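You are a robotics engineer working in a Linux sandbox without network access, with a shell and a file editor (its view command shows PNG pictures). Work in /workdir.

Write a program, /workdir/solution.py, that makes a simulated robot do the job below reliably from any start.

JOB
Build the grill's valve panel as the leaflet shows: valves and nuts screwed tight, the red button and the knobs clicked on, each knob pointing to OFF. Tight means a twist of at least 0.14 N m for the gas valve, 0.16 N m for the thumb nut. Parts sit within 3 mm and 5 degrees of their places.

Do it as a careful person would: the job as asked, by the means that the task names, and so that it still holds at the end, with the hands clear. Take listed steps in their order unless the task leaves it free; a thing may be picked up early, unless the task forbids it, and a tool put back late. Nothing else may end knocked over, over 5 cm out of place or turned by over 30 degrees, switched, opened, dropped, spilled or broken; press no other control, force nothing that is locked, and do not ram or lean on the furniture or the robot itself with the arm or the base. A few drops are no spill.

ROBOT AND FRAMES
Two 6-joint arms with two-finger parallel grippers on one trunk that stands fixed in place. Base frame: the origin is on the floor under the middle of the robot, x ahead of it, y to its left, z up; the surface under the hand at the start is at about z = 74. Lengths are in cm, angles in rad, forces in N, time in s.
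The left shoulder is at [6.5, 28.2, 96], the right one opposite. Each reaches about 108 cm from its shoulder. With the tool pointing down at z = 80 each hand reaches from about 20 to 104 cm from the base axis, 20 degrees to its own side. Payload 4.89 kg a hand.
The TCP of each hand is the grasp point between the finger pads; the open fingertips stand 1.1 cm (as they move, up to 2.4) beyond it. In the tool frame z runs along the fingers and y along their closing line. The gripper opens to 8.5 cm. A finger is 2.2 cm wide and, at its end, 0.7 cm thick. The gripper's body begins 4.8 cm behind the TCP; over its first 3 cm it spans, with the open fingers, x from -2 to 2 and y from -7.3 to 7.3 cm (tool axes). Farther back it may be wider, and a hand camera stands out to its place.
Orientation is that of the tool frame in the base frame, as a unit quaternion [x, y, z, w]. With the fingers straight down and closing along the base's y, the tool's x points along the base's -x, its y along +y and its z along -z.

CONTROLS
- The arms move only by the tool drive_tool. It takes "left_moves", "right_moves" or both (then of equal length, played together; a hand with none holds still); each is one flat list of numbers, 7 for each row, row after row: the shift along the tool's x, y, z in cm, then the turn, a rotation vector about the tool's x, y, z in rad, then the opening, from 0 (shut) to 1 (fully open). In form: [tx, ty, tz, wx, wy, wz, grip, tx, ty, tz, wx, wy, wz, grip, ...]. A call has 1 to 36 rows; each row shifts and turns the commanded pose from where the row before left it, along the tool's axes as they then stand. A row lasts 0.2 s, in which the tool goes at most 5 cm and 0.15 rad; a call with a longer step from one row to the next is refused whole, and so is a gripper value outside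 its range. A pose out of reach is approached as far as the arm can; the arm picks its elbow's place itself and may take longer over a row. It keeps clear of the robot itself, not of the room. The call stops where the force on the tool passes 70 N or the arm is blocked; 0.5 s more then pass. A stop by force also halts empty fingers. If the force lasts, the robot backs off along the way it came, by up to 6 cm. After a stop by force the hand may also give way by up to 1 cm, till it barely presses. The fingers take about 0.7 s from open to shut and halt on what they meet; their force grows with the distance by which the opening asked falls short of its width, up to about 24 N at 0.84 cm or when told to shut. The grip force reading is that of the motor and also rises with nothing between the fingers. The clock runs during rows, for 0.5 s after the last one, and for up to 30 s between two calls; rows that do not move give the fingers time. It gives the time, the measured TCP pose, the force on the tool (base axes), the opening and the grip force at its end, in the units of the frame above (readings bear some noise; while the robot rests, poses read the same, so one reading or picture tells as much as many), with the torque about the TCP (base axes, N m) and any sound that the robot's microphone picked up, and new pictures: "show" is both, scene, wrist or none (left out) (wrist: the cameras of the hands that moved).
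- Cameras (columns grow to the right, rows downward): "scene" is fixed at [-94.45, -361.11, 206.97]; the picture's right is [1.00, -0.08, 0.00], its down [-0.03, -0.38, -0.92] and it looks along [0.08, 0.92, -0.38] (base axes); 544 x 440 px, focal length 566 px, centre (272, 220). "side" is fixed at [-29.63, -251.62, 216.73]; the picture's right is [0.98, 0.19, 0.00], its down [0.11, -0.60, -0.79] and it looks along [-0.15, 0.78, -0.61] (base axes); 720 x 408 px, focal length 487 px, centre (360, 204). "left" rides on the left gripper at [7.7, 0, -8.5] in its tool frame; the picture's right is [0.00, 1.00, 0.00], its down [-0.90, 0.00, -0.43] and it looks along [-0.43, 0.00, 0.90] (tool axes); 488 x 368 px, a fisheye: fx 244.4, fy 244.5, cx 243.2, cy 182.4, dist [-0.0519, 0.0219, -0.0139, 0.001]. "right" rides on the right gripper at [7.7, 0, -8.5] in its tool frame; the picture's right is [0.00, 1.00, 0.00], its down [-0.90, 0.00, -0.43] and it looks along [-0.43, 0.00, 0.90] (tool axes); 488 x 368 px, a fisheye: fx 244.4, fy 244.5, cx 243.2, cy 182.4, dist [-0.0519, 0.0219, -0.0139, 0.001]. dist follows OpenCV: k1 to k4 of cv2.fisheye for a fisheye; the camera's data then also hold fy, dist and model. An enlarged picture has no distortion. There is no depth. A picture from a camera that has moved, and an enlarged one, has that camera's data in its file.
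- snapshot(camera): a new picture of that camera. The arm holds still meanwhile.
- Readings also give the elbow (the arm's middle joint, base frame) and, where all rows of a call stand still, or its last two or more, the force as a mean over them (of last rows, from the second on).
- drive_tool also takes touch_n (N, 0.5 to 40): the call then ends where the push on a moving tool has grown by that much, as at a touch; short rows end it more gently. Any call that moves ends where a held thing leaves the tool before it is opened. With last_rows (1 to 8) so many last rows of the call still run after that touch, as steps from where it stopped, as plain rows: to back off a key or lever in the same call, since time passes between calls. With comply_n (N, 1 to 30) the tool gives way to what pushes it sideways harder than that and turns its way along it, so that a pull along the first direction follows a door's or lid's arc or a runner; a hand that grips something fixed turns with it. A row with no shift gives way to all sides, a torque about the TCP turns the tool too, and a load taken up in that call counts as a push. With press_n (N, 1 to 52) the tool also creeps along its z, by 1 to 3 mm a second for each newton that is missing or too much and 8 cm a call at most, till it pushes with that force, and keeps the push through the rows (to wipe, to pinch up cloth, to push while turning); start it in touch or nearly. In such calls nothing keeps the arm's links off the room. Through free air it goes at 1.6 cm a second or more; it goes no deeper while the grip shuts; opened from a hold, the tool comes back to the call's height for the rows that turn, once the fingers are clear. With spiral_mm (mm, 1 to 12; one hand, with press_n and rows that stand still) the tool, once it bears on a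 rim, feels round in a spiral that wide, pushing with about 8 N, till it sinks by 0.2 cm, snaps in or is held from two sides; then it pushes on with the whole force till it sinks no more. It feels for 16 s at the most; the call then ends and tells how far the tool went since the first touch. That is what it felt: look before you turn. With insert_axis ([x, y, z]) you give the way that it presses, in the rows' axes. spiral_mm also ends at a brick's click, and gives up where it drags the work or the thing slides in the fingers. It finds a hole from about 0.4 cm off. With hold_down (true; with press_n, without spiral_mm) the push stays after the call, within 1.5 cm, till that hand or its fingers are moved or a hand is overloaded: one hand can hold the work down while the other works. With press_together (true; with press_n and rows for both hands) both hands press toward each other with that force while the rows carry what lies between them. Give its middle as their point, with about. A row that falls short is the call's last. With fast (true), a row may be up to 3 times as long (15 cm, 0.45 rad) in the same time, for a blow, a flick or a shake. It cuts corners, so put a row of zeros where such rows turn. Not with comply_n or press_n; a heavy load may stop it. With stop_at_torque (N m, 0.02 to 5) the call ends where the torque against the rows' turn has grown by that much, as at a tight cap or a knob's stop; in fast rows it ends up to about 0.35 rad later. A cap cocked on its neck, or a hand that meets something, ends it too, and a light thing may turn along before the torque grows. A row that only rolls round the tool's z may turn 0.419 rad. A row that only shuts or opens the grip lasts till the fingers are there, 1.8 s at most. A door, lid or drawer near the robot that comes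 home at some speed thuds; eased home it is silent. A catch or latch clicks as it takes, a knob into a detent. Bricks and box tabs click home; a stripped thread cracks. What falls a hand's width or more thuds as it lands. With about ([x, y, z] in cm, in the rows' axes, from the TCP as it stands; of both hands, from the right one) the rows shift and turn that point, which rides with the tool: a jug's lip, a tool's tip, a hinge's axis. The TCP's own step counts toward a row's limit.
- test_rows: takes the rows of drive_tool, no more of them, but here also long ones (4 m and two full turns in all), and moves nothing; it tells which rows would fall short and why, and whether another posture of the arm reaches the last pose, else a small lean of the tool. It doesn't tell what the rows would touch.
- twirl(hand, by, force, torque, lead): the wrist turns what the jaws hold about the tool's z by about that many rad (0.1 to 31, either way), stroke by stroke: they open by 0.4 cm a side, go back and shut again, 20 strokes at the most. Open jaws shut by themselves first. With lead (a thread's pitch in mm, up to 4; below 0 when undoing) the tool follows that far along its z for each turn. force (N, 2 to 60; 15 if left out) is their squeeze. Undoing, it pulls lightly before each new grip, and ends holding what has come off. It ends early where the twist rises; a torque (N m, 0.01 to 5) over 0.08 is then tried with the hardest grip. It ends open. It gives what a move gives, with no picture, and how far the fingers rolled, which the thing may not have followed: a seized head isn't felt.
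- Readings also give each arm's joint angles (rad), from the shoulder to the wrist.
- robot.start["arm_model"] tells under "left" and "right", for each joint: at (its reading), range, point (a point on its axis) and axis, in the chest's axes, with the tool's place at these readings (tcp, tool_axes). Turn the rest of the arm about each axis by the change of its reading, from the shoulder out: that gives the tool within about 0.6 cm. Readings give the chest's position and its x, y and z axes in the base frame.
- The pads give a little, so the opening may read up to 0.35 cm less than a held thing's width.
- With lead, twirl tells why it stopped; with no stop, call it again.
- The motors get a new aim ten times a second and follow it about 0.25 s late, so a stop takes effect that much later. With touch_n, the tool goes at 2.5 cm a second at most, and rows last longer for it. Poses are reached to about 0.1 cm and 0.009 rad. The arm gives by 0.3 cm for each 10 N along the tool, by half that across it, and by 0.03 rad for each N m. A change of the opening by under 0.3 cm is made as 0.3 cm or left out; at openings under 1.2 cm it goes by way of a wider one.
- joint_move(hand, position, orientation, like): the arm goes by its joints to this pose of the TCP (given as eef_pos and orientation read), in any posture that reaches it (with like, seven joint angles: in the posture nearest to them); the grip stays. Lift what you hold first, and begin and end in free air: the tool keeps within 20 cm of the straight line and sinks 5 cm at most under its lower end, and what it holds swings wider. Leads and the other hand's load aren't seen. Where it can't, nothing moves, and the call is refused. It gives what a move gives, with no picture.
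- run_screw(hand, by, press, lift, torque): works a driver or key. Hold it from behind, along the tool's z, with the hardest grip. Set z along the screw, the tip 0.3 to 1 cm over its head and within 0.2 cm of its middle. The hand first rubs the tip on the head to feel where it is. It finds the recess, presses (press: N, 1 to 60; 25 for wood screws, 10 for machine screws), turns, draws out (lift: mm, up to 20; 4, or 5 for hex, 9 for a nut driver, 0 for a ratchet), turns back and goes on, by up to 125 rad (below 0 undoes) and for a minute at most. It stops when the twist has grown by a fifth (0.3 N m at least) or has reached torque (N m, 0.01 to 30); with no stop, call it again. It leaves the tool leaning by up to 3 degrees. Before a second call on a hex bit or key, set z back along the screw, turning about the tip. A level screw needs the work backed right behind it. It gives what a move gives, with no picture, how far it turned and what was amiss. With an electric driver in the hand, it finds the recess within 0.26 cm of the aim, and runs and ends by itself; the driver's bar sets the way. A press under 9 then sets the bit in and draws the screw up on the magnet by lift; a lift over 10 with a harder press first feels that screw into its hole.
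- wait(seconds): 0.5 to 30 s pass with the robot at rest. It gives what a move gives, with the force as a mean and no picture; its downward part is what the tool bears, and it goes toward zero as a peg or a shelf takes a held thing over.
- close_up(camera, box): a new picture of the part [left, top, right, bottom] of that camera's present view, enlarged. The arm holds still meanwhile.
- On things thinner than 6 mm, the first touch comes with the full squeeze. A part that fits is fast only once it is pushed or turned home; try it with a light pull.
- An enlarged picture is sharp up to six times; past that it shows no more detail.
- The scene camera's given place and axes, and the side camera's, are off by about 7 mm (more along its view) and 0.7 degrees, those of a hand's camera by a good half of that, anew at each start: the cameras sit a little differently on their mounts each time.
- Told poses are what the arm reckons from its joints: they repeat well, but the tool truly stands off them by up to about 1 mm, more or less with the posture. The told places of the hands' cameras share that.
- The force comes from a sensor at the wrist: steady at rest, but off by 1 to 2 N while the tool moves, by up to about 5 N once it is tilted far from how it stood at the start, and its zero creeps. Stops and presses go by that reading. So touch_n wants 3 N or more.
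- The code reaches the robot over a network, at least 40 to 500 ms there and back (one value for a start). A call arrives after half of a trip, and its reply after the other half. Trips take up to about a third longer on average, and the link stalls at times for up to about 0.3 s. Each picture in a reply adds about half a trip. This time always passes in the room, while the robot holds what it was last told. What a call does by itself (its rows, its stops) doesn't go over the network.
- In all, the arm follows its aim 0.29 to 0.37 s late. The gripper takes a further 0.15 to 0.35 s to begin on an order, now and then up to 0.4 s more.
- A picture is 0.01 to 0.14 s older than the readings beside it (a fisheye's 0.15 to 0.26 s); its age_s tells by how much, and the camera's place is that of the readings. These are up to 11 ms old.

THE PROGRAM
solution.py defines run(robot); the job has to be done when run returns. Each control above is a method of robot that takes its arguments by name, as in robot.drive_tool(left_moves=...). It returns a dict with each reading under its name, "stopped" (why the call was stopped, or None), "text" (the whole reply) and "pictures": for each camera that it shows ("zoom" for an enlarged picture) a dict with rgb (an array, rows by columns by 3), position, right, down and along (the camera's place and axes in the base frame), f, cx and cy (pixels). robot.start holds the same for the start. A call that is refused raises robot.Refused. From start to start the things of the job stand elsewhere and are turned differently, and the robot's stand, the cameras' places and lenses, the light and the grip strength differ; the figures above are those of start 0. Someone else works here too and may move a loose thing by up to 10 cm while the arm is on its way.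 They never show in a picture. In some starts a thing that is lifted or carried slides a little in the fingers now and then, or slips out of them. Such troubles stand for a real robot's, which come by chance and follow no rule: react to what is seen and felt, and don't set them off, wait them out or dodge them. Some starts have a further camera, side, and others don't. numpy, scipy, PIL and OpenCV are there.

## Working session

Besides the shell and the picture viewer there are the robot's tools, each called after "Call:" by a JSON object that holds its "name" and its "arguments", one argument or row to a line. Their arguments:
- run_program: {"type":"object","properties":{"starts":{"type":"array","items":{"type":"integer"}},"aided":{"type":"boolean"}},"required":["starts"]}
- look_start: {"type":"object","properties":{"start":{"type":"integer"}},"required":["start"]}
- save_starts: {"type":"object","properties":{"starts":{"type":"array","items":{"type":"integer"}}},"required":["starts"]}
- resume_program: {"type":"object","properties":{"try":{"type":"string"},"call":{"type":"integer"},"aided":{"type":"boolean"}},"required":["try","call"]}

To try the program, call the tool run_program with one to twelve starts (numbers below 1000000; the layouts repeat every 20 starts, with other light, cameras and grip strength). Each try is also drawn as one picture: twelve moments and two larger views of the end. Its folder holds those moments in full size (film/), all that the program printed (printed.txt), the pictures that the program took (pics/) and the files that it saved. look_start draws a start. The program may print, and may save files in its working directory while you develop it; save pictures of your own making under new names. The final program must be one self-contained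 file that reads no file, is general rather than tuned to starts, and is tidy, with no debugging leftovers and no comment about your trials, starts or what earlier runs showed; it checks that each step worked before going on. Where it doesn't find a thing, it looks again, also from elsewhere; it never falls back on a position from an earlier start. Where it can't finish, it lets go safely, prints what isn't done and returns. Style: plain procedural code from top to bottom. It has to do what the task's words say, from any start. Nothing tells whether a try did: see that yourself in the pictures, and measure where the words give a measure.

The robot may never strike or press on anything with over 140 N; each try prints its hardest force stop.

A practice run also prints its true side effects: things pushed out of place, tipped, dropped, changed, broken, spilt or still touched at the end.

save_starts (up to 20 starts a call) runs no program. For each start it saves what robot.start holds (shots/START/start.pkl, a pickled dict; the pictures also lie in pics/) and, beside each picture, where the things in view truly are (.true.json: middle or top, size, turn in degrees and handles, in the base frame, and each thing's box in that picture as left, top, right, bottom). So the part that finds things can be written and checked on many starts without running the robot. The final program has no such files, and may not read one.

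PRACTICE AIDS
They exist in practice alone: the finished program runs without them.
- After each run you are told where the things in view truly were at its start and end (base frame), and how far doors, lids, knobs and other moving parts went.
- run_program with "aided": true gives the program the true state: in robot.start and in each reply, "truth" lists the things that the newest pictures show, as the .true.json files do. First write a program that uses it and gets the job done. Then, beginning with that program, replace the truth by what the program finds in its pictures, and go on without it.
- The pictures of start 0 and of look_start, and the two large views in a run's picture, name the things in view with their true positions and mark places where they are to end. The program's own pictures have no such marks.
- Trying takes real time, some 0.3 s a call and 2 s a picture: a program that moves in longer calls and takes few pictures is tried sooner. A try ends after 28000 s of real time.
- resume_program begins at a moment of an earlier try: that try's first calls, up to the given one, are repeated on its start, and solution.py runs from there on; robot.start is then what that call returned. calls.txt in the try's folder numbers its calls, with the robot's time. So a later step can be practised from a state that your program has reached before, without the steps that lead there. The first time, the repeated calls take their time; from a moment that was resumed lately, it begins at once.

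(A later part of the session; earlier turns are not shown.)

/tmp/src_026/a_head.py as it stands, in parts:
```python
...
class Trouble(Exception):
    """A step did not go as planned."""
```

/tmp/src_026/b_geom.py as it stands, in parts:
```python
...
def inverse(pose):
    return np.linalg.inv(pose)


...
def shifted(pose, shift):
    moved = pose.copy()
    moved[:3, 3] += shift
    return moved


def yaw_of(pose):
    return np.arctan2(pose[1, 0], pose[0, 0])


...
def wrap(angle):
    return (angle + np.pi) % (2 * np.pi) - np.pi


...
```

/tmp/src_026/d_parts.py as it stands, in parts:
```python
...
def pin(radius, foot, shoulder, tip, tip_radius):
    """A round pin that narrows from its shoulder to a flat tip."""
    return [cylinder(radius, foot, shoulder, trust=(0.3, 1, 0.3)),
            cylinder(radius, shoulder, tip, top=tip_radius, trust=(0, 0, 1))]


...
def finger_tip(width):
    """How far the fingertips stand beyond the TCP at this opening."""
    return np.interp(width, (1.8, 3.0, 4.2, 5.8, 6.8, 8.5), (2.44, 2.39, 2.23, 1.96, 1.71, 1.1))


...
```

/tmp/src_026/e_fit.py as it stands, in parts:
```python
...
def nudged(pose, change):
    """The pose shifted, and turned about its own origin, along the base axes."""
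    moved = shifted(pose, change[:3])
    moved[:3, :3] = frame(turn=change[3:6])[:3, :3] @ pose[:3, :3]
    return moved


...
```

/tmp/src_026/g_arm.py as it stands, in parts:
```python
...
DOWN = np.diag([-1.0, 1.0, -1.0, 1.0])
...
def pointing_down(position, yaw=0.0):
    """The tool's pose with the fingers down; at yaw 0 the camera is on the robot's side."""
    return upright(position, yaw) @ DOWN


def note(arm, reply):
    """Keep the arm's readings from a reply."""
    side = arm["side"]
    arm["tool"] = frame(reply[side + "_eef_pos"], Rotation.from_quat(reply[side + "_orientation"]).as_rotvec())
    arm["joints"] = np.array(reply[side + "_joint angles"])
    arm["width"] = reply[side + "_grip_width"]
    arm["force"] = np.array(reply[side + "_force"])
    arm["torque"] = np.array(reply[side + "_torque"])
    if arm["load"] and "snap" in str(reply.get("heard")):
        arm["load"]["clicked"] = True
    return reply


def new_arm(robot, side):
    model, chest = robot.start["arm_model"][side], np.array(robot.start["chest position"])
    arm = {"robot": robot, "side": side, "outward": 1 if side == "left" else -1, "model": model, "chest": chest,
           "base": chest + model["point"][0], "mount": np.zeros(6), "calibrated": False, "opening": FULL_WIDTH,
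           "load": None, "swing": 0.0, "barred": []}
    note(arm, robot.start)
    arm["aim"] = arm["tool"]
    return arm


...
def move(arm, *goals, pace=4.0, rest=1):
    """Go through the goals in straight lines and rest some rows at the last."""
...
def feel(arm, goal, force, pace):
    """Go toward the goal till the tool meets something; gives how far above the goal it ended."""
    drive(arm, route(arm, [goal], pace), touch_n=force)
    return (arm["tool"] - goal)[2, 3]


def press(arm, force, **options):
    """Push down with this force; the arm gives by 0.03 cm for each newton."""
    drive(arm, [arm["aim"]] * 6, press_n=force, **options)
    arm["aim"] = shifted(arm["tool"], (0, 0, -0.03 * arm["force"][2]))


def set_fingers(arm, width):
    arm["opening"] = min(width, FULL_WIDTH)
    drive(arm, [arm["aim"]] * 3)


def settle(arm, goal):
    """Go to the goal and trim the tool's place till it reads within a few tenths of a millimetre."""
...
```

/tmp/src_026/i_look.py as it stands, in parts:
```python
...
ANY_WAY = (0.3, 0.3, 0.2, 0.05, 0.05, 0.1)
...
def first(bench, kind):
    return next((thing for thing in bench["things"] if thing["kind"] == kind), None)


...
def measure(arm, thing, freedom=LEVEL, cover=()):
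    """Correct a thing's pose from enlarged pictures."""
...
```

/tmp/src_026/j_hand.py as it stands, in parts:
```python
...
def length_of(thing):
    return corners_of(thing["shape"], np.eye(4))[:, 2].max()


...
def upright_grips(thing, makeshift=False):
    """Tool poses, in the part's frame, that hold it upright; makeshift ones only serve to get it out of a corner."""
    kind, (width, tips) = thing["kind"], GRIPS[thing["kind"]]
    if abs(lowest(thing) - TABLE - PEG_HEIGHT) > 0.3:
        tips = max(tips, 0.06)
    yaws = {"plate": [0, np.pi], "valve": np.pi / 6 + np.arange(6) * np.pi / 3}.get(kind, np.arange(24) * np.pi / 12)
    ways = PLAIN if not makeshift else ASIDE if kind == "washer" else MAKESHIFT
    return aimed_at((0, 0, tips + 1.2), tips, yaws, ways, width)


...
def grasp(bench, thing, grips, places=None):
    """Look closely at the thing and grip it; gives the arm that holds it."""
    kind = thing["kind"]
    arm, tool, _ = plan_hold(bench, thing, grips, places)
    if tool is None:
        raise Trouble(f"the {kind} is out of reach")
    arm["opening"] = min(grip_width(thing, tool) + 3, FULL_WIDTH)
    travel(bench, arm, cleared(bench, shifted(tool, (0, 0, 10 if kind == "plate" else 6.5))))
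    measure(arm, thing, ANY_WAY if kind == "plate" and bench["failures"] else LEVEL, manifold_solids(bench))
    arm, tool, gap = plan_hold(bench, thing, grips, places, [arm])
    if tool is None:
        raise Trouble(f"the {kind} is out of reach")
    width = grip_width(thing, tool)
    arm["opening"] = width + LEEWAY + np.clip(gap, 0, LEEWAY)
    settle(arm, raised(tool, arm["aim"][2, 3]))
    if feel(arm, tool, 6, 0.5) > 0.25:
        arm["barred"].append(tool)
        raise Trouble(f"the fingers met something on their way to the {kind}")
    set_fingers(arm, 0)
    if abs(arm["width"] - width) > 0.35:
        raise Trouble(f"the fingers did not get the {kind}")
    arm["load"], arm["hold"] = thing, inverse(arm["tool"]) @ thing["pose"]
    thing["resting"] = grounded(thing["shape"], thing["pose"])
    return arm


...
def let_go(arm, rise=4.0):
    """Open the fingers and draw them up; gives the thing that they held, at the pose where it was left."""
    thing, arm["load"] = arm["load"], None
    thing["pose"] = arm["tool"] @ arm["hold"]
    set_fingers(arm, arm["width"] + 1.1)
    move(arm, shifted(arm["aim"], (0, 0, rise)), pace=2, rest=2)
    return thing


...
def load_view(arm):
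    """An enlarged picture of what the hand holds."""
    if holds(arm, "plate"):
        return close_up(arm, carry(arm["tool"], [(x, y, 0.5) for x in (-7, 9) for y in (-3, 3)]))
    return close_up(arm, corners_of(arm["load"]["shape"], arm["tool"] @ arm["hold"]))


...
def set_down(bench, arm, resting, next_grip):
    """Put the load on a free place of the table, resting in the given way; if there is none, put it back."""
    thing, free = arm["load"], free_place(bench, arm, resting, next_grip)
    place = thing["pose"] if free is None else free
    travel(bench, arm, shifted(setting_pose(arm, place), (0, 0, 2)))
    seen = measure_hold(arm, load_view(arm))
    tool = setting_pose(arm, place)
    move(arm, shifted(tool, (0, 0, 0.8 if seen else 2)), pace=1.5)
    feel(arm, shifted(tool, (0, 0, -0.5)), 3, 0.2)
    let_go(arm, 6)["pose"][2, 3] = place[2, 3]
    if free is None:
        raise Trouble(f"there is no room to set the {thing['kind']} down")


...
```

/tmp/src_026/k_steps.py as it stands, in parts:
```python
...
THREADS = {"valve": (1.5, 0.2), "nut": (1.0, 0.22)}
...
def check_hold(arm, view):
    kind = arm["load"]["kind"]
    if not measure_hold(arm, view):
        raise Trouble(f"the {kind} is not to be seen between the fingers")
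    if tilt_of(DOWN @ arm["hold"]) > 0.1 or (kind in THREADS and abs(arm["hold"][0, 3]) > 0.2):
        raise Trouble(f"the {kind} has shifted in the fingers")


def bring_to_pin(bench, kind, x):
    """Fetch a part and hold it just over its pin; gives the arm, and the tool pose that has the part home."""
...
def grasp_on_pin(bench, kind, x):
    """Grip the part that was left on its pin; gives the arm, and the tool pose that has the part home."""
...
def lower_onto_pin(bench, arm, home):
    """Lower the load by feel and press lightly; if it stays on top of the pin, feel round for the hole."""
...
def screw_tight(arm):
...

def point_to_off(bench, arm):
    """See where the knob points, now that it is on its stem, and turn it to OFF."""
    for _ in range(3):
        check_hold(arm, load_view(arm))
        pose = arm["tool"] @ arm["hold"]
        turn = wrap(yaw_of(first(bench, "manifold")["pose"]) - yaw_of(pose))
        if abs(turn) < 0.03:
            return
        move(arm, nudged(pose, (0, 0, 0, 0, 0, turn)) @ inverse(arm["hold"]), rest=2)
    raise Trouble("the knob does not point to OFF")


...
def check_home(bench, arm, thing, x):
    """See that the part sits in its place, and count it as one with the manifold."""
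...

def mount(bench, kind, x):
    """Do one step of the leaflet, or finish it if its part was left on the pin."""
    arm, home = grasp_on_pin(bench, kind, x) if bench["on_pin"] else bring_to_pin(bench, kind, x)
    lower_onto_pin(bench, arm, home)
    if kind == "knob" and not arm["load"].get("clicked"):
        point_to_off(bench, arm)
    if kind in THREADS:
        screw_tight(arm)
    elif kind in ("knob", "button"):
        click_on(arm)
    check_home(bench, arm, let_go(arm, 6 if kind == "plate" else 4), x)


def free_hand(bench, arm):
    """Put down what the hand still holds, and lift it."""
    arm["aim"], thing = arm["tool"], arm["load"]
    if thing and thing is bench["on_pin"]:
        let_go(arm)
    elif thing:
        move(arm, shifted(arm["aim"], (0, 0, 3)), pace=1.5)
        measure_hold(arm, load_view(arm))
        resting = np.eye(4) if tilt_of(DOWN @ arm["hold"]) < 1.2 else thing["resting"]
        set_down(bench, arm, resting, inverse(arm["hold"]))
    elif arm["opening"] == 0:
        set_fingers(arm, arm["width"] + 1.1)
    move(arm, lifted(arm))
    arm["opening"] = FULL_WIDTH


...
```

```bash
cd /workdir; cat tools/debug.py tools/resume.py tools/slip.py tools/mk.sh tools/stats.py; ls; ls tries 2>/dev/null | tail -30
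```

```text
# ---- development only ----
import pickle
np.set_printoptions(precision=3,suppress=True,linewidth=170)
DBG={'n':0,'calls':0,'tag':'p'}
_print=print
LOG=[]
def log(*a):
    if not LOG: LOG.append(open('log.txt','w'))
    _print(*a,file=LOG[0],flush=True)
def print(*a): log(*a); _print(*a,flush=True)
def keep(view,name):
    d={k:(v.copy() if k=='mount' else v) for k,v in view.items() if k not in('tone','tint','usable')}
    pickle.dump(d,open('%s.pkl'%name,'wb')); cv2.imwrite('%s.png'%name,view['rgb'][...,::-1]); view['name']=name; return view
def ps(T): return '%s y%.1f t%.1f'%(T[:3,3].round(2),np.degrees(yaw_of(T)),np.degrees(tilt_of(T)))
def say(tag,arm,r):
    s=arm['side']
    extra=[l for l in r['text'].split('\n') if not l.startswith(('t:','left_','right_','chest','left joints','right joints','truth'))]
    log('  ',tag,'t',r['t'],s[0],ps(arm['tool']@DOWN),'F',arm['force'].round(1),'T',arm['torque'].round(2),'w',arm['width'],*[e.replace('the commanded pose now lies on the row\'s line, as far along as the tool got','').replace('the force on the tool changed by as much as was asked','TOUCH') for e in extra])
def side_view(robot,name,X,size=25):
    p=robot.start['pictures']['side']; c=np.array(X)-p['position']; d=c@p['along']
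    u=p['cx']+p['f']*(c@p['right'])/d; v=p['cy']+p['f']*(c@p['down'])/d; s=p['f']*size/2/d
    r=robot.close_up(camera='side',box=[int(u-s),int(v-s),int(u+s),int(v+s)]); cv2.imwrite(name+'.png',r['pictures']['zoom']['rgb'][::-1,::-1,::-1])
_note,_as_view,_fit=note,as_view,fit
def note(arm,r):
    _note(arm,r)
    if 'aim' in arm:
        DBG['calls']+=1; say('#%d'%DBG['calls'],arm,r)
    return r
def as_view(*a):
    DBG['n']+=1; DBG['calls']+=1
    return keep(_as_view(*a),'%s%03d'%(DBG['tag'],DBG['n']))
def fit(views,shape,pose,*a,**k):
    p,q=_fit(views,shape,pose,*a,**k)
    if views[0]['dist'] is None and len(views)!=3:
        name=[n for n,s in {**SHAPES,'knob ':KNOB+POINTER,'stud':STUD,'screw':SCREW,'pin':PIN,'stem':STEM}.items() if len(s)==len(shape) and np.array_equal(s[0]['corners'],shape[0]['corners'])] or ['assembly']
        d=offset(pose,p); log('   fit',name[0].strip(),views[-1].get('name'),'%.2f'%q,ps(p),'moved',d[:3].round(2),np.degrees(d[3:]).round(1))
        views[-1].setdefault('fits',[]).append((name[0],shape,p)); pickle.dump([(n,s if len(s)<12 else None,p,views[-1]['mount'].copy()) for n,s,p in views[-1]['fits']],open(views[-1]['name']+'.fits','wb'))
    return p,q
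def save_state(bench,name):
    b=dict(bench); b['views']=[]; b['arms']=[{k:v for k,v in a.items() if k!='robot'} for a in bench['arms']]
    pickle.dump(b,open('state_%s.pkl'%name,'wb')); log('== state',name,'call',DBG['calls'])
def load_state(robot,path,calls):
    b=pickle.load(open(path,'rb')); DBG['calls']=calls
    for a in b['arms']:
        a['robot']=robot; a.setdefault('swing',0.); a.setdefault('barred',[]); a.setdefault('base',a['chest']+a['model']['point'][0])
    return b
def show_things(bench):
    for t in bench['things']: log('  ',t['kind'],ps(t['pose']),'%.2f %.2f'%(t.get('match',0),t.get('score',0)))

import time
_mount,_take_stock,_feel=mount,take_stock,feel
def mount(bench,kind,x):
    save_state(bench,'%02d'%(13-len(bench['todo']))+'_%d'%DBG['calls']); log('== mount',kind,x,time.strftime('%H:%M:%S'))
    _mount(bench,kind,x)
def take_stock(bench):
    try: _take_stock(bench)
    finally: show_things(bench)
_check_home,_lower,_measure_hold,_measure_manifold=check_home,lower_onto_pin,measure_hold,measure_manifold
def check_home(bench,arm,thing,x):
    try: _check_home(bench,arm,thing,x)
    finally: log('>> seat',thing['kind'],ps(inverse(seats_for(bench,thing['kind'],x)[0])@thing['pose']))
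def lower_onto_pin(bench,arm,home):
    _lower(bench,arm,home); log('>> gap',arm['load']['kind'],'%.2f'%(arm['tool']-home)[2,3])
def measure_hold(arm,view):
    h=arm['hold']; r=_measure_hold(arm,view); log('>> hold',arm['load']['kind'],arm['side'],ps(DOWN@arm['hold']),'slid',(arm['hold']-h)[:3,3].round(2)); return r
def measure_manifold(bench,arm,*a):
    p=first(bench,'manifold')['pose']; r=_measure_manifold(bench,arm,*a); d=offset(p,first(bench,'manifold')['pose']); log('>> manifold',r,d[:3].round(2),np.degrees(d[5]).round(1)); return r

# ---- development only: go on from a saved state ----
import glob
RESUME={'steps':1,'done':0,'states':[]}
def new_bench(robot):
    for f in RESUME['states']:
        b=load_state(robot,'/workdir/runs/'+f,int(f.split('_')[-1][:-4]))
        if all(norm(a['tool'][:3,3]-robot.start[a['side']+'_eef_pos'])<0.3 for a in b['arms'] if a['side']+'_eef_pos' in robot.start):
            b['failures']=max(1,min(b['failures'],2)); _print('resumed',f); return b
    raise SystemExit('no state')
_next_step=next_step
def next_step(bench):
    _next_step(bench); RESUME['done']+=1
    if RESUME['done']>=RESUME['steps']: bench['todo']=[]

# ---- development only: let go of the load in mid-carry ----
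SLIP={'p':0.0,'rng':None}
_travel=travel
def travel(bench,arm,goal):
    if not arm['load'] or SLIP['rng'] is None or SLIP['rng'].random()>SLIP['p']*(SLIP.get(arm['load']['kind'],1)): return _travel(bench,arm,goal)
    global move
    real=move
    def cut(a,*goals,**k):
        if a is not arm: return real(a,*goals,**k)
        if len(goals)<2 or goals[-1] is not goal: return real(a,*goals,**k)
        poses=(route(a,goals,4.0)+[goal]*4)[-36:] if len(route(a,goals,4.0))<32 else None
        if poses is None: return real(a,*goals,**k)
        n=int(SLIP['rng'].integers(0,len(poses)-3)); rows=rows_for(a,poses[:n+4]); key=a['side']+'_moves'
        r=np.reshape(rows[key],(-1,7)); r[n:,6]=min(1,(a['width']+1.2)/8.5)
        note(a,a['robot'].drive_tool(**{key:r.ravel().tolist()})); a['aim']=a['tool']; a['opening']=a['width']
        lost,a['load']=a['load'],None
        log('>> dropped',lost['kind'],'row',n,'of',len(poses),ps(poses[min(n+2,len(poses)-1)]@a['hold']))
        raise Trouble('dropped the '+lost['kind'])
    move=cut
    try: _travel(bench,arm,goal)
    finally: move=real
NAMES={'control knob':'knob','gas valve':'valve','sealing washer':'washer','spark button':'button','thumb nut':'nut','fascia plate':'plate'}
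TRUTH=[]
_examine,_run=examine,run
def examine(bench,kind,place):
    t=_examine(bench,kind,place)
    near=[(o['centre'],o['tilt']) for o in TRUTH if NAMES.get(o['name'])==kind and norm(np.subtract(o['centre'],place[:3,3])[:2])<2.5]
    log('>> examine',kind,place[:3,3].round(1),'->',t and (middle_of(t['shape'],t['pose']).round(1),round(np.degrees(tilt_of(t['pose'])))),'truth',near)
    return t
class Spy:
    def __init__(s,r): s.r=r
    def __getattr__(s,n): return getattr(s.r,n)
    def close_up(s,**k):
        r=s.r.close_up(**k); t=r.get('truth') or []; TRUTH[:]=t['things'] if isinstance(t,dict) else t; return r
def run(robot):
    SLIP['rng']=np.random.default_rng(int(robot.start['left_eef_pos'][0]*100)+SLIP.get('seed',0)); _run(Spy(robot))
#!/bin/bash
cat /workdir/src/*.py /workdir/tools/debug.py - > /workdir/solution.py
import re,glob,sys,numpy as np,collections
np.set_printoptions(precision=2,suppress=True,linewidth=170)
G=collections.defaultdict(list);S=collections.defaultdict(list);M=collections.defaultdict(list);slid=[]
num=r'(-?\d+\.?\d*)'
for f in sorted(sum([glob.glob('/workdir/runs/%s_*/log.txt'%r) for r in sys.argv[1:]],[])):
    for l in open(f):
        if m:=re.match(r'>> gap (\w+) (\S+)',l): G[m[1]].append(float(m[2]))
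        if m:=re.match(r'>> seat (\w+) \[(.*)\] y(\S+) t(\S+)',l): S[m[1]].append([*map(float,m[2].split()),float(m[3]),float(m[4])])
        if m:=re.match(r'   fit (\w+) p\d+ (\S+)',l): M[m[1]].append(float(m[2]))
        if m:=re.match(r'>> hold (\w+) (\w+) \[(.*)\] y\S+ t(\S+) slid \[(.*)\]',l):
            d=np.array(m[5].split(),float); t=float(m[4])
            if np.linalg.norm(d)>0.33 or min(t,abs(t-57.3),abs(t-90))>2.5: slid.append('%s %s %s t%.0f'%(f.split('_')[-1][:-8],m[1],d,t))
for k in G:
    s=np.array(S[k]); print(k,len(s),'gap',np.percentile(G[k],[0,50,100]),'xy max %.2f'%np.hypot(s[:,0],s[:,1]).max(),'z',np.percentile(s[:,2],[0,50,100]),'tilt max',s[:,4].max(),'yaw max %.1f'%abs(s[:,3]).max() if k in('knob','plate') else '')
for k in ('stud','screw','pin','stem','washer','nut','button'): print(k,np.percentile(M[k],[0,5,50]),end='; ')
print(); print('; '.join(slid))
pics
runs
shots
solution.py
src
start0
tools
view
```

```bash
cd /workdir; tail -45 solution.py; python3 tools/stats.py 025 026 2>&1 | cut -c1-400; grep -h -B1 -A0 "snap" runs/026_*/log.txt | cut -c1-170 | head -30
```

```text
        a['robot']=robot; a.setdefault('swing',0.); a.setdefault('barred',[]); a.setdefault('base',a['chest']+a['model']['point'][0])
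    return b
def show_things(bench):
    for t in bench['things']: log('  ',t['kind'],ps(t['pose']),'%.2f %.2f'%(t.get('match',0),t.get('score',0)))

import time
_mount,_take_stock,_feel=mount,take_stock,feel
def mount(bench,kind,x):
    save_state(bench,'%02d'%(13-len(bench['todo']))+'_%d'%DBG['calls']); log('== mount',kind,x,time.strftime('%H:%M:%S'))
    _mount(bench,kind,x)
def take_stock(bench):
    try: _take_stock(bench)
    finally: show_things(bench)
_check_home,_lower,_measure_hold,_measure_manifold=check_home,lower_onto_pin,measure_hold,measure_manifold
def check_home(bench,arm,thing,x):
    try: _check_home(bench,arm,thing,x)
    finally: log('>> seat',thing['kind'],ps(inverse(seats_for(bench,thing['kind'],x)[0])@thing['pose']))
def lower_onto_pin(bench,arm,home):
    _lower(bench,arm,home); log('>> gap',arm['load']['kind'],'%.2f'%(arm['tool']-home)[2,3])
def measure_hold(arm,view):
    h=arm['hold']; r=_measure_hold(arm,view); log('>> hold',arm['load']['kind'],arm['side'],ps(DOWN@arm['hold']),'slid',(arm['hold']-h)[:3,3].round(2)); return r
def measure_manifold(bench,arm,*a):
    p=first(bench,'manifold')['pose']; r=_measure_manifold(bench,arm,*a); d=offset(p,first(bench,'manifold')['pose']); log('>> manifold',r,d[:3].round(2),np.degrees(d[5]).round(1)); return r

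def run(robot):
    b=load_state(robot,'/workdir/runs/026_start48/state_09_446.pkl',460); arm=b['arms'][1]
    note(arm,robot.wait(seconds=0.5)); arm['aim']=shifted(arm['tool'],(0,0,-0.2)); arm['opening']=0
    th={'kind':'knob','shape':KNOB+POINTER,'pose':None}; arm['load']=th; arm['hold']=DOWN@upright((-0.03,-0.01,-3.21),np.radians(44.8))
    def look(tag):
        measure_hold(arm,load_view(arm)); _print(tag,ps(arm['tool']@DOWN),'F',arm['force'].round(1),'T',arm['torque'].round(2),'knob',ps(arm['tool']@arm['hold']),'hold',ps(DOWN@arm['hold']),th.get('clicked'),'grip',arm['width'])
    move(arm,arm['tool'])
    if MODE=='top':
        let_go(arm); measure(arm,th,ANY_WAY); _print('loose',ps(th['pose']))
        set_fingers(arm,0); top=pointing_down(carry(th['pose'],(0,0,2.37+2.44)),yaw_of(arm['tool']@DOWN))
        settle(arm,shifted(top,(0,0,0.4))); _print('gap',feel(arm,shifted(top,(0,0,-0.4)),3.5,0.12))
        for f in (12,26):
            r=note(arm,robot.drive_tool(**rows_for(arm,[arm['aim']]*6),press_n=f)); arm['aim']=shifted(arm['tool'],(0,0,-0.03*arm['force'][2])); _print(f,r.get('heard'),ps(arm['tool']@DOWN),arm['force'],arm['torque'])
        move(arm,shifted(arm['tool'],(0,0,2))); set_fingers(arm,4.1); measure(arm,th,ANY_WAY); _print('after',ps(th['pose']))
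    else:
        pose=arm['tool']@arm['hold']; arm['load']=None; set_fingers(arm,3.3); _print(arm['width'])
        z=arm['tool'][2,3]; feel(arm,shifted(arm['tool'],(0,0,-0.8)),4,0.1); _print('sank',z-arm['tool'][2,3])
        set_fingers(arm,0); arm['load']=th; arm['hold']=inverse(arm['tool'])@pose; look('regrip')
        for f in (12,26):
            press(arm,f); look(f)
MODE='flange'
washer 26 gap [-0.14  0.03  0.27] xy max 0.11 z [-0.11 -0.02  0.07] tilt max 1.0 
valve 21 gap [0.51 0.55 0.63] xy max 0.03 z [-0.11 -0.05  0.02] tilt max 0.2 
plate 6 gap [-0.08 -0.03 -0.01] xy max 0.10 z [-0.07 -0.04 -0.01] tilt max 0.8 yaw max 0.2
nut 12 gap [0.4  0.55 0.64] xy max 0.18 z [-0.09 -0.01  0.11] tilt max 1.1 
knob 18 gap [-0.1   0.11  0.45] xy max 0.11 z [-0.06  0.03  0.13] tilt max 0.5 yaw max 4.1
button 6 gap [-0.07 -0.03  0.04] xy max 0.05 z [-0.05 -0.01  0.05] tilt max 0.2 
stud [0.39 0.59 0.8 ]; screw [0.35 0.41 0.7 ]; pin [0.34 0.41 0.68]; stem [0.27 0.38 0.7 ]; washer [0.65 0.71 0.78]; nut [0.32 0.45 0.79]; button [0.32 0.36 0.74]; 
start42 washer [-0.02 -0.05  0.36] t0; start43 valve [-0.28  0.21 -0.02] t57; start45 nut [0. 0. 0.] t148; start46 valve [ 0.03 -0.01  0.03] t107; start46 valve [ 0.03 -0.03 -0.06] t107; start46 button [-0.11  0.08 -0.35] t0; start49 nut [-0.09  0.1   0.1 ] t16
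   #467 t 1637.5 l [52.72  6.54 85.62] y82.3 t0.1 F [-3.1  2.2 12.6] T [0.02 0.07 0.01] w 2.96
   #468 t 1639.4 l [52.69  6.56 85.45] y82.3 t0.1 F [-6.2  3.4 23.6] T [ 0.1   0.15 -0.01] w 2.96 heard: snap
--
   #490 t 1689.0 r [51.94  0.32 85.54] y22.1 t0.3 F [ 0.2  0.  11.5] T [-0.03  0.    0.01] w 2.96
   #491 t 1691.0 r [52.    0.32 85.42] y22.0 t0.3 F [-3.2 -4.5 25.6] T [-0.17  0.09 -0.02] w 2.96 heard: snap
--
   #552 t 1823.0 r [51.07 -5.94 85.61] y-36.5 t0.3 F [ 0.1 -3.7 11.2] T [ 0.01  0.08 -0.01] w 2.96
   #553 t 1824.9 r [51.04 -5.97 85.42] y-36.5 t0.3 F [-3.2 -6.2 25.9] T [-0.02  0.19  0.  ] w 2.96 heard: snap
--
   #574 t 1862.7 r [ 50.36 -11.37  85.68] y52.7 t0.3 F [ 0.  -1.2 -2. ] T [ 0.06  0.04 -0.02] w 1.89 stopped in row 7 (right hand): TOUCH; 
   #575 t 1864.6 r [ 50.36 -11.4   85.15] y52.6 t0.3 F [-0.9 -1.2  5.7] T [ 0.02  0.04 -0.02] w 1.89 heard: snap
--
   #339 t 1381.4 l [46.84 17.75 85.62] y-12.7 t0.2 F [-2.7  1.3 13. ] T [-0.01  0.04  0.02] w 3.0
   #340 t 1383.5 l [46.78 17.76 85.48] y-12.9 t0.2 F [-6.   2.4 25.3] T [0.09 0.1  0.03] w 3.0 heard: snap
--
   #362 t 1440.0 r [45.23 11.51 85.54] y-87.0 t0.2 F [-2.9 -2.8 11.4] T [ 0.01 -0.03 -0.02] w 3.0
   #363 t 1442.1 r [45.21 11.5  85.43] y-87.0 t0.2 F [-6.  -6.8 25.2] T [-0.05  0.1  -0.03] w 3.0 heard: snap
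--
   #383 t 1484.2 r [43.9   5.2  85.53] y90.6 t0.3 F [-3.9  0.1 11.8] T [ 0.02  0.02 -0.02] w 3.0
   #384 t 1486.3 r [43.86  5.24 85.41] y90.5 t0.3 F [-5.6 -0.7 25.4] T [-0.01  0.07 -0.06] w 3.0 heard: snap
--
   #406 t 1540.4 l [42.88  0.11 85.24] y46.5 t0.1 F [0.2 0.3 0.7] T [-0.04 -0.03  0.03] w 1.89 stopped in row 12 (left hand): TOUCH; 
   #407 t 1542.4 l [42.85  0.12 85.12] y46.5 t0.1 F [-1.5  1.7  7.7] T [0.   0.01 0.01] w 1.89 heard: snap
--
   #509 t 1979.3 l [55.05 13.35 85.69] y94.6 t0.3 F [-1.9  0.5 11.8] T [0.17 0.16 0.06] w 2.97
   #510 t 1981.5 l [55.02 13.38 85.57] y94.6 t0.1 F [-5.5  1.8 26.3] T [0.18 0.23 0.07] w 2.97 heard: snap
--
   #535 t 2044.0 r [55.61  6.97 85.46] y140.6 t0.5 F [-1.3 -0.5 11.8] T [-0.19  0.23  0.01] w 2.97
   #536 t 2046.4 r [55.59  6.96 85.34] y140.5 t0.3 F [-3.9 -2.7 26.5] T [-0.4   0.42 -0.05] w 2.97 heard: snap
--
```

```bash
cd /workdir; grep -n "Trying again" runs/026_*/printed.txt | grep -v dropped | cut -c1-200; grep -n -B14 -A3 "met something on their way to the plate" runs/026_start42/log.txt | cut -c1-200
```

```text
runs/026_start41/printed.txt:2:Trying again: the fingers did not get the washer.
runs/026_start41/printed.txt:5:Trying again: the plate is not where it should be.
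runs/026_start41/printed.txt:6:Trying again: the plate is not where it should be.
runs/026_start41/printed.txt:7:Trying again: the plate is not where it should be.
runs/026_start41/printed.txt:8:Trying again: the plate is not where it should be.
runs/026_start41/printed.txt:9:Trying again: the plate is not where it should be.
runs/026_start41/printed.txt:10:Trying again: the plate is not where it should be.
runs/026_start41/printed.txt:11:Trying again: the plate is not where it should be.
runs/026_start41/printed.txt:12:Trying again: the plate is not where it should be.
runs/026_start41/printed.txt:13:Trying again: the plate is not where it should be.
runs/026_start42/printed.txt:2:Trying again: the fingers met something on their way to the washer.
runs/026_start42/printed.txt:3:Trying again: the fingers met something on their way to the washer.
runs/026_start42/printed.txt:4:Trying again: the valve slipped out of the fingers.
runs/026_start42/printed.txt:5:Trying again: the fingers met something on their way to the plate.
runs/026_start45/printed.txt:3:Trying again: no nut is to be seen.
runs/026_start45/printed.txt:4:Trying again: the nut is not where it should be.
runs/026_start46/printed.txt:2:Trying again: the valve slipped out of the fingers.
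runs/026_start48/printed.txt:2:Trying again: the valve slipped out of the fingers.
runs/026_start49/printed.txt:2:Trying again: no valve is to be seen.
runs/026_start49/printed.txt:6:Trying again: no nut is to be seen.
runs/026_start49/printed.txt:7:Trying again: the nut is not where it should be.
runs/026_start50/printed.txt:3:Trying again: the fingers did not get the washer.
runs/026_start50/printed.txt:4:Trying again: no washer is to be seen.
runs/026_start50/printed.txt:5:Trying again: no washer is to be seen.
runs/026_start50/printed.txt:6:Trying again: no washer is to be seen.
runs/026_start50/printed.txt:7:Trying again: no washer is to be seen.
runs/026_start50/printed.txt:8:Trying again: no washer is to be seen.
runs/026_start50/printed.txt:9:Trying again: no washer is to be seen.
runs/026_start50/printed.txt:10:Trying again: no washer is to be seen.
runs/026_start50/printed.txt:11:Trying again: no washer is to be seen.
runs/026_start50/printed.txt:12:Trying again: no washer is to be seen.
runs/026_start50/printed.txt:13:Trying again: no washer is to be seen.
517-   fit assembly p113 0.79 [51.44 -2.17 74.08] y-97.3 t0.0 moved [-0.26  0.08  0.02] [0.  0.  1.9]
518-   fit assembly p113 0.79 [51.44 -2.17 74.08] y-97.3 t0.0 moved [-0.08  0.05  0.02] [ 0.   0.  -0.7]
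519-   fit assembly p113 0.53 [51.32 -2.15 74.11] y-96.7 t0.0 moved [-0.02  0.06  0.05] [ 0.   0.  -2.7]
520->> manifold True [-0.08  0.05  0.02] -0.7
521->> seat valve [-0.02 -0.01 -0.07] y-26.5 t0.1
522-== state 06_351 call 351
523-== mount plate 0 01:49:27
524-   #352 t 1083.0 l [ 23.21  88.93 106.18] y50.1 t0.1 F [ 0.2  0.6 -0.6] T [-0.05  0.03  0.  ] w 5.09
525-   #353 t 1087.2 l [-19.08  85.24 105.91] y100.2 t0.1 F [ 0.1  0.4 -0.8] T [-0.04  0.02  0.02] w 5.09
526-   #354 t 1092.5 r [32.   1.1 86.2] y-86.6 t0.3 F [-0.7 -0.3 -0.5] T [ 0.01 -0.1  -0.02] w 8.51
527-   fit plate p115 0.85 [32.19  1.27 73.91] y-86.6 t0.0 moved [ 0.16  0.15 -0.13] [0.  0.  0.1]
528-   fit plate p115 0.55 [32.19  1.24 73.98] y93.4 t0.0 moved [ 0.16  0.12 -0.06] [0.  0.  0.1]
529-   #357 t 1094.2 r [32.16  1.27 86.18] y-86.6 t0.3 F [-0.7  0.  -0.2] T [-0.04 -0.1  -0.03] w 7.23
530-   #358 t 1098.9 r [32.18  1.21 77.27] y-86.6 t0.4 F [-0.4 -0.8  0.3] T [ 0.03 -0.01 -0.01] w 7.23 stopped in row 20 (right hand): TOUCH; 
531:Trying again: the fingers met something on their way to the plate.
532-   #359 t 1100.0 l [-19.1   85.26 106.02] y100.3 t0.1 F [ 0.4 -0.7 -0.7] T [0.13 0.08 0.01] w 5.09
533-   #360 t 1102.6 r [ 32.06   1.1  106.02] y-86.6 t0.3 F [-0.2 -0.6 -1.1] T [ 0.05 -0.01 -0.04] w 7.23
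534-   #361 t 1107.8 r [ 53.05 -59.09 105.76] y-0.0 t0.2 F [-0.6 -0.3 -0.5] T [ 0.02 -0.06 -0.03] w 8.51
```

```bash
cd /workdir/runs/026_start42; sed -n 534,575p log.txt | cut -c1-190; grep -n "358" calls.txt | cut -c1-400; python3 -c "
import cv2,numpy as np
a=[cv2.imread('p%03d.png'%i) for i in (114,115)]
cv2.imwrite('/workdir/view/a.png',np.hstack([cv2.resize(x,(600,600)) for x in a]))"
```

```text
   #361 t 1107.8 r [ 53.05 -59.09 105.76] y-0.0 t0.2 F [-0.6 -0.3 -0.5] T [ 0.02 -0.06 -0.03] w 8.51
   #362 t 1114.5 l [ 53.01  58.97 106.  ] y0.2 t0.1 F [-0.6  0.7  0.2] T [-0.06 -0.05  0.  ] w 8.48
   #363 t 1117.9 l [ 66.34  33.23 105.97] y-74.8 t0.1 F [-0.2  0.4 -0.9] T [-0.04  0.    0.  ] w 8.48
   #365 t 1120.8 l [ 66.3    7.26 105.93] y-74.7 t0.3 F [-0.4  0.4 -0.1] T [-0.03 -0.03 -0.01] w 8.48
   #367 t 1124.3 l [ 44.33   7.31 105.97] y0.0 t0.3 F [-0.1  0.4 -0.8] T [-0.03  0.    0.  ] w 8.48
   #369 t 1127.2 l [ 44.33  33.26 106.03] y0.0 t0.3 F [-0.2  0.  -0.5] T [ 0.03 -0.02 -0.01] w 8.48
   #371 t 1130.2 l [ 53.03  58.97 106.05] y-0.0 t0.3 F [ 0.4  0.1 -0.9] T [0.02 0.07 0.01] w 8.48
   #372 t 1133.6 r [ 66.33 -33.28 106.07] y74.3 t0.3 F [-0.5 -0.6 -1.1] T [ 0.05 -0.07 -0.02] w 8.51
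   #374 t 1136.5 r [ 66.33  -7.23 106.08] y74.7 t0.1 F [-0.6 -0.7 -0.2] T [ 0.09 -0.09 -0.02] w 8.51
   #376 t 1140.0 r [ 44.37  -7.27 106.1 ] y-0.1 t0.1 F [-0.2  0.2 -0.8] T [-0.04 -0.01 -0.03] w 8.51
   #378 t 1142.9 r [ 44.35 -33.35 106.04] y-0.0 t0.1 F [-0.4 -0.2 -0.9] T [-0.01 -0.05 -0.03] w 8.51
   manifold [51.38 -2.05 74.16] y-97.1 t0.0 0.70 0.49
   plate [29.87 10.1  74.03] y-86.8 t0.0 0.83 0.87
   leaflet [65.05  2.64 73.91] y89.4 t0.0 0.63 0.94
   board [46.24 25.98 73.96] y1.4 t0.0 0.84 0.93
   button [ 45.85 -29.    73.95] y-0.3 t0.0 0.81 0.92
   knob [ 40.56 -14.44  73.96] y-0.2 t0.0 0.86 0.83
   knob [ 39.81 -27.    73.9 ] y-1.1 t0.0 0.85 0.84
   knob [ 51.12 -23.29  73.86] y-0.6 t0.0 0.84 0.77
   nut [ 60.5  -23.23  73.96] y-0.2 t0.0 0.88 0.88
   nut [ 37.38 -32.54  73.92] y-0.7 t0.0 0.87 0.89
== state 06_379 call 379
== mount plate 0 01:50:02
   #380 t 1159.2 l [-19.17  85.07 106.14] y100.2 t0.3 F [-0.2 -0.2 -0.2] T [ 0.07 -0.01  0.02] w 8.48
   #381 t 1163.7 r [29.85 10.13 86.39] y-86.9 t0.3 F [-0.7 -0.3 -0.4] T [ 0.02 -0.09 -0.01] w 8.51
   fit plate p125 0.84 [30.   10.31 73.92] y-86.9 t0.1 moved [ 0.13  0.22 -0.11] [ 0.1  0.1 -0.1]
   fit plate p125 0.59 [30.01 10.21 74.  ] y93.1 t0.9 moved [ 0.14  0.11 -0.03] [ 0.9  0.1 -0.1]
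   #384 t 1165.4 r [29.91 10.33 86.39] y-86.8 t0.3 F [-0.8 -0.5  0. ] T [ 0.04 -0.1  -0.01] w 7.04
   #385 t 1166.3 r [30.   10.3  86.39] y-86.9 t0.4 F [-0.6 -0.3  0. ] T [ 0.01 -0.08 -0.02] w 7.04
   #386 t 1171.3 r [30.06 10.33 76.25] y-86.9 t0.2 F [-0.7 -0.4 -0.5] T [ 0.05 -0.09  0.  ] w 7.04
   #387 t 1173.6 r [30.06 10.34 76.27] y-86.9 t0.3 F [-1.  -1.   0.4] T [-0.12 -0.02 -0.04] w 5.79
   #388 t 1175.1 r [30.01 10.27 79.24] y-86.9 t0.3 F [-0.3 -0.6 -3. ] T [ 0.06 -0.02 -0.04] w 5.79
   #389 t 1178.7 r [42.56 -0.88 87.86] y-97.1 t0.4 F [-0.9 -0.1 -2.5] T [-0.01 -0.11 -0.02] w 5.79
   fit plate p126 0.83 [42.56 -0.94 85.48] y-97.1 t0.4 moved [ 0.06 -0.05 -0.03] [-0.2  0.4 -0. ]
>> hold plate right [ 0.08  0.01 -2.38] y-0.0 t0.6 slid [-0.05  0.07  0.03]
   fit assembly p128 0.43 [51.29 -1.85 74.04] y-105.4 t0.0 moved [-0.09  0.2  -0.12] [ 0.   0.  -0.5]
   fit assembly p128 0.46 [51.32 -1.86 74.04] y-103.4 t0.0 moved [-0.06  0.19 -0.12] [ 0.   0.  -1.1]
   fit assembly p128 0.73 [51.58 -1.9  74.04] y-97.2 t0.0 moved [ 0.2   0.15 -0.12] [0.  0.  2.5]
   fit assembly p128 0.73 [51.58 -1.9  74.04] y-97.2 t0.0 moved [ 0.2   0.15 -0.12] [ 0.   0.  -0.1]
   fit assembly p128 0.73 [51.58 -1.91 74.04] y-97.2 t0.0 moved [ 0.2   0.15 -0.12] [ 0.   0.  -2.6]
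>> manifold True [ 0.2   0.15 -0.12] -0.1
   #393 t 1183.3 r [51.58 -1.79 87.75] y-97.1 t0.7 F [-0.7 -0.1 -2. ] T [-0.02 -0.1  -0.03] w 5.79
358:358 1098.9 s drive_tool
```

View /workdir/view/a.png

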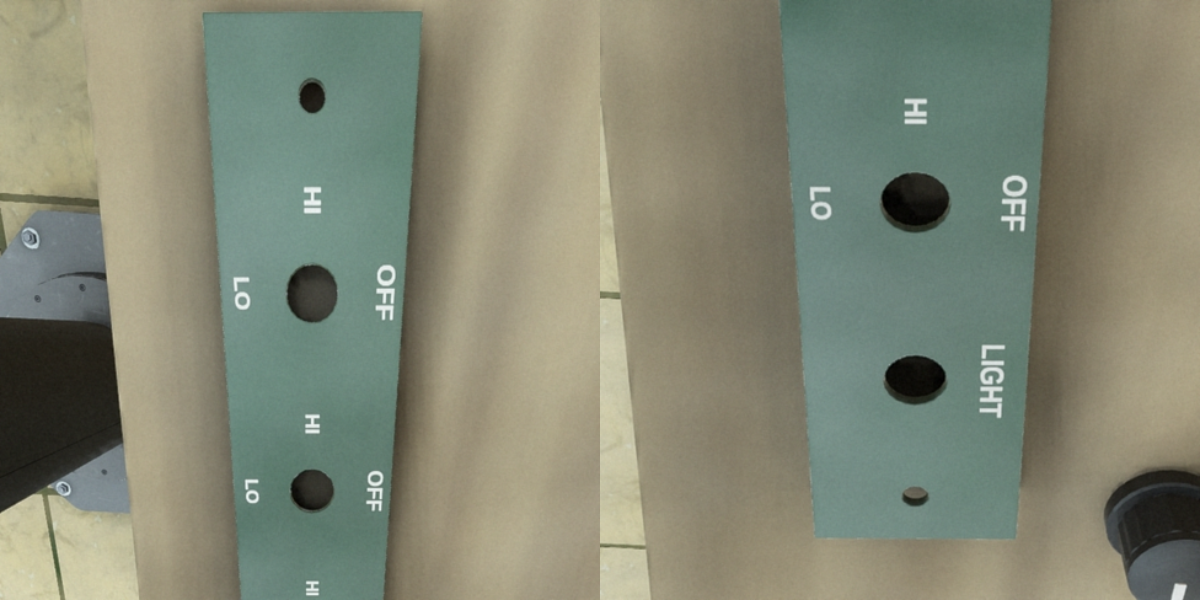

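```bash
cd /workdir; python3 - <<'EOF'
import re
def sub(path, old, new):
    s=open(path).read(); assert s.count(old)==1,(path,old,s.count(old)); open(path,'w').write(s.replace(old,new))
sub('src/g_arm.py','''    if arm["load"] and "snap" in str(reply.get("heard")):
        arm["load"]["clicked"] = True
''','''    if "snap" in str(reply.get("heard")):
        arm["last_load"]["clicked"] = True
''')
sub('src/g_arm.py','''"load": None, "swing": 0.0''','''"load": None, "last_load": {}, "swing": 0.0''')
sub('src/j_hand.py','''    arm["load"], arm["hold"] = thing, inverse(arm["tool"]) @ thing["pose"]
''','''    arm["load"], arm["last_load"], arm["hold"] = thing, thing, inverse(arm["tool"]) @ thing["pose"]
''')
sub('src/j_hand.py','tips = max(tips, 0.06)','tips = max(tips, -0.08)')
sub('src/j_hand.py','''    """Open the fingers and draw them up; gives the thing that they held, at the pose where it was left."""''','''    """Open the fingers and draw them up, and note where the load was left."""''')
sub('src/j_hand.py','''    move(arm, shifted(arm["aim"], (0, 0, rise)), pace=2, rest=2)
    return thing
''','''    move(arm, shifted(arm["aim"], (0, 0, rise)), pace=2, rest=2)
''')
sub('src/j_hand.py','''    let_go(arm, 6)["pose"][2, 3] = place[2, 3]
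''','''    let_go(arm, 6)
    thing["pose"][2, 3] = place[2, 3]
''')
s=open('src/k_steps.py').read()
a=s.index('def point_to_off'); b=s.index('def check_home')
s=s[:a]+'''def turn_to_off(bench, pose):
    return wrap(yaw_of(first(bench, "manifold")["pose"]) - yaw_of(pose))


def point_to_off(bench, arm):
    """See where the knob points, now that it is on its stem, and turn it to OFF."""
    for _ in range(3):
        check_hold(arm, load_view(arm))
        pose = arm["tool"] @ arm["hold"]
        if abs(turn_to_off(bench, pose)) < 0.03:
            return
        move(arm, nudged(pose, (0, 0, 0, 0, 0, turn_to_off(bench, pose))) @ inverse(arm["hold"]), rest=2)
    raise Trouble("the knob does not point to OFF")


def click_on(arm, thing):
    """Push harder and harder, till the part is heard to click."""
    for force in (12, 26, 34, 42):
        if not thing.get("clicked"):
            press(arm, force)
    move(arm, arm["tool"])
    if not thing.get("clicked"):
        raise Trouble(f"the {thing['kind']} did not click")


def push_from_above(bench, arm, knob):
    """Click the knob on with the shut fingertips; between the fingers it could slide and turn under the push."""
    measure(arm, knob, ANY_WAY)
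    if abs(turn_to_off(bench, knob["pose"])) > 0.05:
        raise Trouble("the knob does not point to OFF")
    above, width = arm["aim"], arm["opening"]
    top = pointing_down(knob["pose"][:3, 3] + (0, 0, length_of(knob) + finger_tip(0)), yaw_of(above @ DOWN))
    set_fingers(arm, 0)
    settle(arm, shifted(top, (0, 0, 0.5)))
    feel(arm, shifted(top, (0, 0, -0.4)), 3.5, 0.12)
    click_on(arm, knob)
    move(arm, above, pace=2)
    set_fingers(arm, width)


'''+s[b:]
a=s.index('def mount('); b=s.index('def free_hand')
s=s[:a]+'''def mount(bench, kind, x):
    """Do one step of the leaflet, or finish it if its part was left on the pin."""
    arm, home = grasp_on_pin(bench, kind, x) if bench["on_pin"] else bring_to_pin(bench, kind, x)
    thing = arm["load"]
    lower_onto_pin(bench, arm, home)
    loose_knob = kind == "knob" and not thing.get("clicked")
    if kind in THREADS:
        screw_tight(arm)
    elif kind == "button":
        click_on(arm, thing)
    elif loose_knob:
        point_to_off(bench, arm)
    let_go(arm, 6 if kind == "plate" else 4)
    if loose_knob:
        push_from_above(bench, arm, thing)
    check_home(bench, arm, thing, x)


'''+s[b:]
open('src/k_steps.py','w').write(s)
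sub('tools/debug.py',"a.setdefault('swing',0.);","a.setdefault('swing',0.); a.setdefault('last_load',{});")
EOF
ls runs/026_start48/state_* runs/026_start43/state_*; awk 'length>120' src/*.py
(cat tools/resume.py; echo "RESUME.update(steps=4,states=['026_start48/state_09_446.pkl'])") | tools/mk.sh; grep -n "== state\|== mount" runs/026_start48/log.txt | tail -12
```

```text
runs/026_start43/state_00_45.pkl
runs/026_start43/state_01_64.pkl
runs/026_start43/state_02_80.pkl
runs/026_start43/state_03_96.pkl
runs/026_start43/state_04_129.pkl
runs/026_start43/state_05_162.pkl
runs/026_start43/state_06_205.pkl
runs/026_start43/state_06_232.pkl
runs/026_start43/state_07_254.pkl
runs/026_start43/state_08_280.pkl
runs/026_start43/state_09_322.pkl
runs/026_start43/state_10_346.pkl
runs/026_start43/state_11_370.pkl
runs/026_start43/state_12_391.pkl
runs/026_start48/state_00_45.pkl
runs/026_start48/state_01_64.pkl
runs/026_start48/state_02_82.pkl
runs/026_start48/state_03_99.pkl
runs/026_start48/state_04_147.pkl
runs/026_start48/state_04_198.pkl
runs/026_start48/state_05_241.pkl
runs/026_start48/state_05_275.pkl
runs/026_start48/state_05_320.pkl
runs/026_start48/state_06_343.pkl
runs/026_start48/state_07_364.pkl
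runs/026_start48/state_08_386.pkl
runs/026_start48/state_08_422.pkl
runs/026_start48/state_09_446.pkl
runs/026_start48/state_10_469.pkl
runs/026_start48/state_11_492.pkl
runs/026_start48/state_11_525.pkl
runs/026_start48/state_12_547.pkl
620:== state 08_422 call 422
621:== mount nut 13.6 01:52:20
664:== state 09_446 call 446
665:== mount knob -8.8 01:54:25
711:== state 10_469 call 469
712:== mount knob -2.4 01:54:55
758:== state 11_492 call 492
759:== mount knob 4.0 01:55:27
791:== state 11_525 call 525
792:== mount knob 4.0 01:56:21
837:== state 12_547 call 547
838:== mount button 9.4 01:56:55
```

Call:
{"name": "resume_program", "arguments": {
  "try": "026_start48",
  "call": 446,
  "aided": true
}}

```text
start 48: the program ran to its end; ended at 1986 s after 146 calls; force stops 0; side effects: none; picture: runs/030_start48/film.png
truly, at the start (base frame, cm): gas manifold middle [56.7, 0.1, 78.7], turned 100.0 degrees; sealing washer middle [51.5, 25.2, 76.2], turned -87.0 degrees; sealing washer middle [57.3, 25.6, 76.2], turned -87.0 degrees; sealing washer middle [63.1, 25.9, 76.2], turned -87.0 degrees; fascia plate middle [40.3, -0.1, 74.8], turned -90.0 degrees; gas valve middle [38.6, 25.5, 75.3], turned 65.0 degrees; gas valve middle [57.3, 33.5, 75.3], turned -59.0 degrees; gas valve middle [55.1, 40.4, 75.3], turned 9.0 degrees; thumb nut middle [43.6, -34.1, 74.7], turned 160.0 degrees; thumb nut middle [60.4, -19.4, 74.7], turned 92.0 degrees; control knob middle [71.3, -32.8, 75.2], turned 164.0 degrees; control knob middle [48.3, -23.2, 75.2], turned 45.0 degrees; control knob middle [64.4, -24.8, 75.2], turned 27.0 degrees; spark button middle [68.9, 6.0, 74.9], turned 133.0 degrees; peg board middle [57.3, 25.6, 75.3], turned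 -87.0 degrees; leaflet middle [84.2, -2.7, 87.3], turned -90.0 degrees
truly, at the end (base frame, cm): gas manifold middle [56.6, 0.3, 78.7], turned 99.0 degrees; fascia plate middle [56.6, 0.3, 81.2], turned 99.0 degrees; gas valve middle [57.9, -8.4, 81.4], turned -21.0 degrees; gas valve middle [56.9, -2.1, 81.4], turned -139.0 degrees; gas valve middle [55.9, 4.3, 81.4], turned 73.0 degrees; thumb nut middle [58.7, -13.1, 82.8], turned 143.0 degrees; thumb nut middle [54.5, 13.7, 82.8], turned -11.0 degrees; control knob middle [57.9, -8.4, 83.6], turned 98.0 degrees; control knob middle [55.9, 4.3, 83.6], turned 99.0 degrees; control knob middle [56.9, -2.1, 83.6], turned 99.0 degrees; spark button middle [55.1, 9.6, 83.3], turned 85.0 degrees; blueberry dish middle [46.0, 59.8, 76.6], turned -90.0 degrees; wire trivet middle [65.0, 59.3, 75.5], turned -90.0 degrees; dough round middle [48.0, 82.9, 75.8], turned 25.0 degrees; dough round middle [40.6, 82.9, 75.8], turned -44.0 degrees; dough round middle [48.0, 90.5, 75.8], turned 2.0 degrees
resumed 026_start48/state_09_446.pkl
The panel is built.
```

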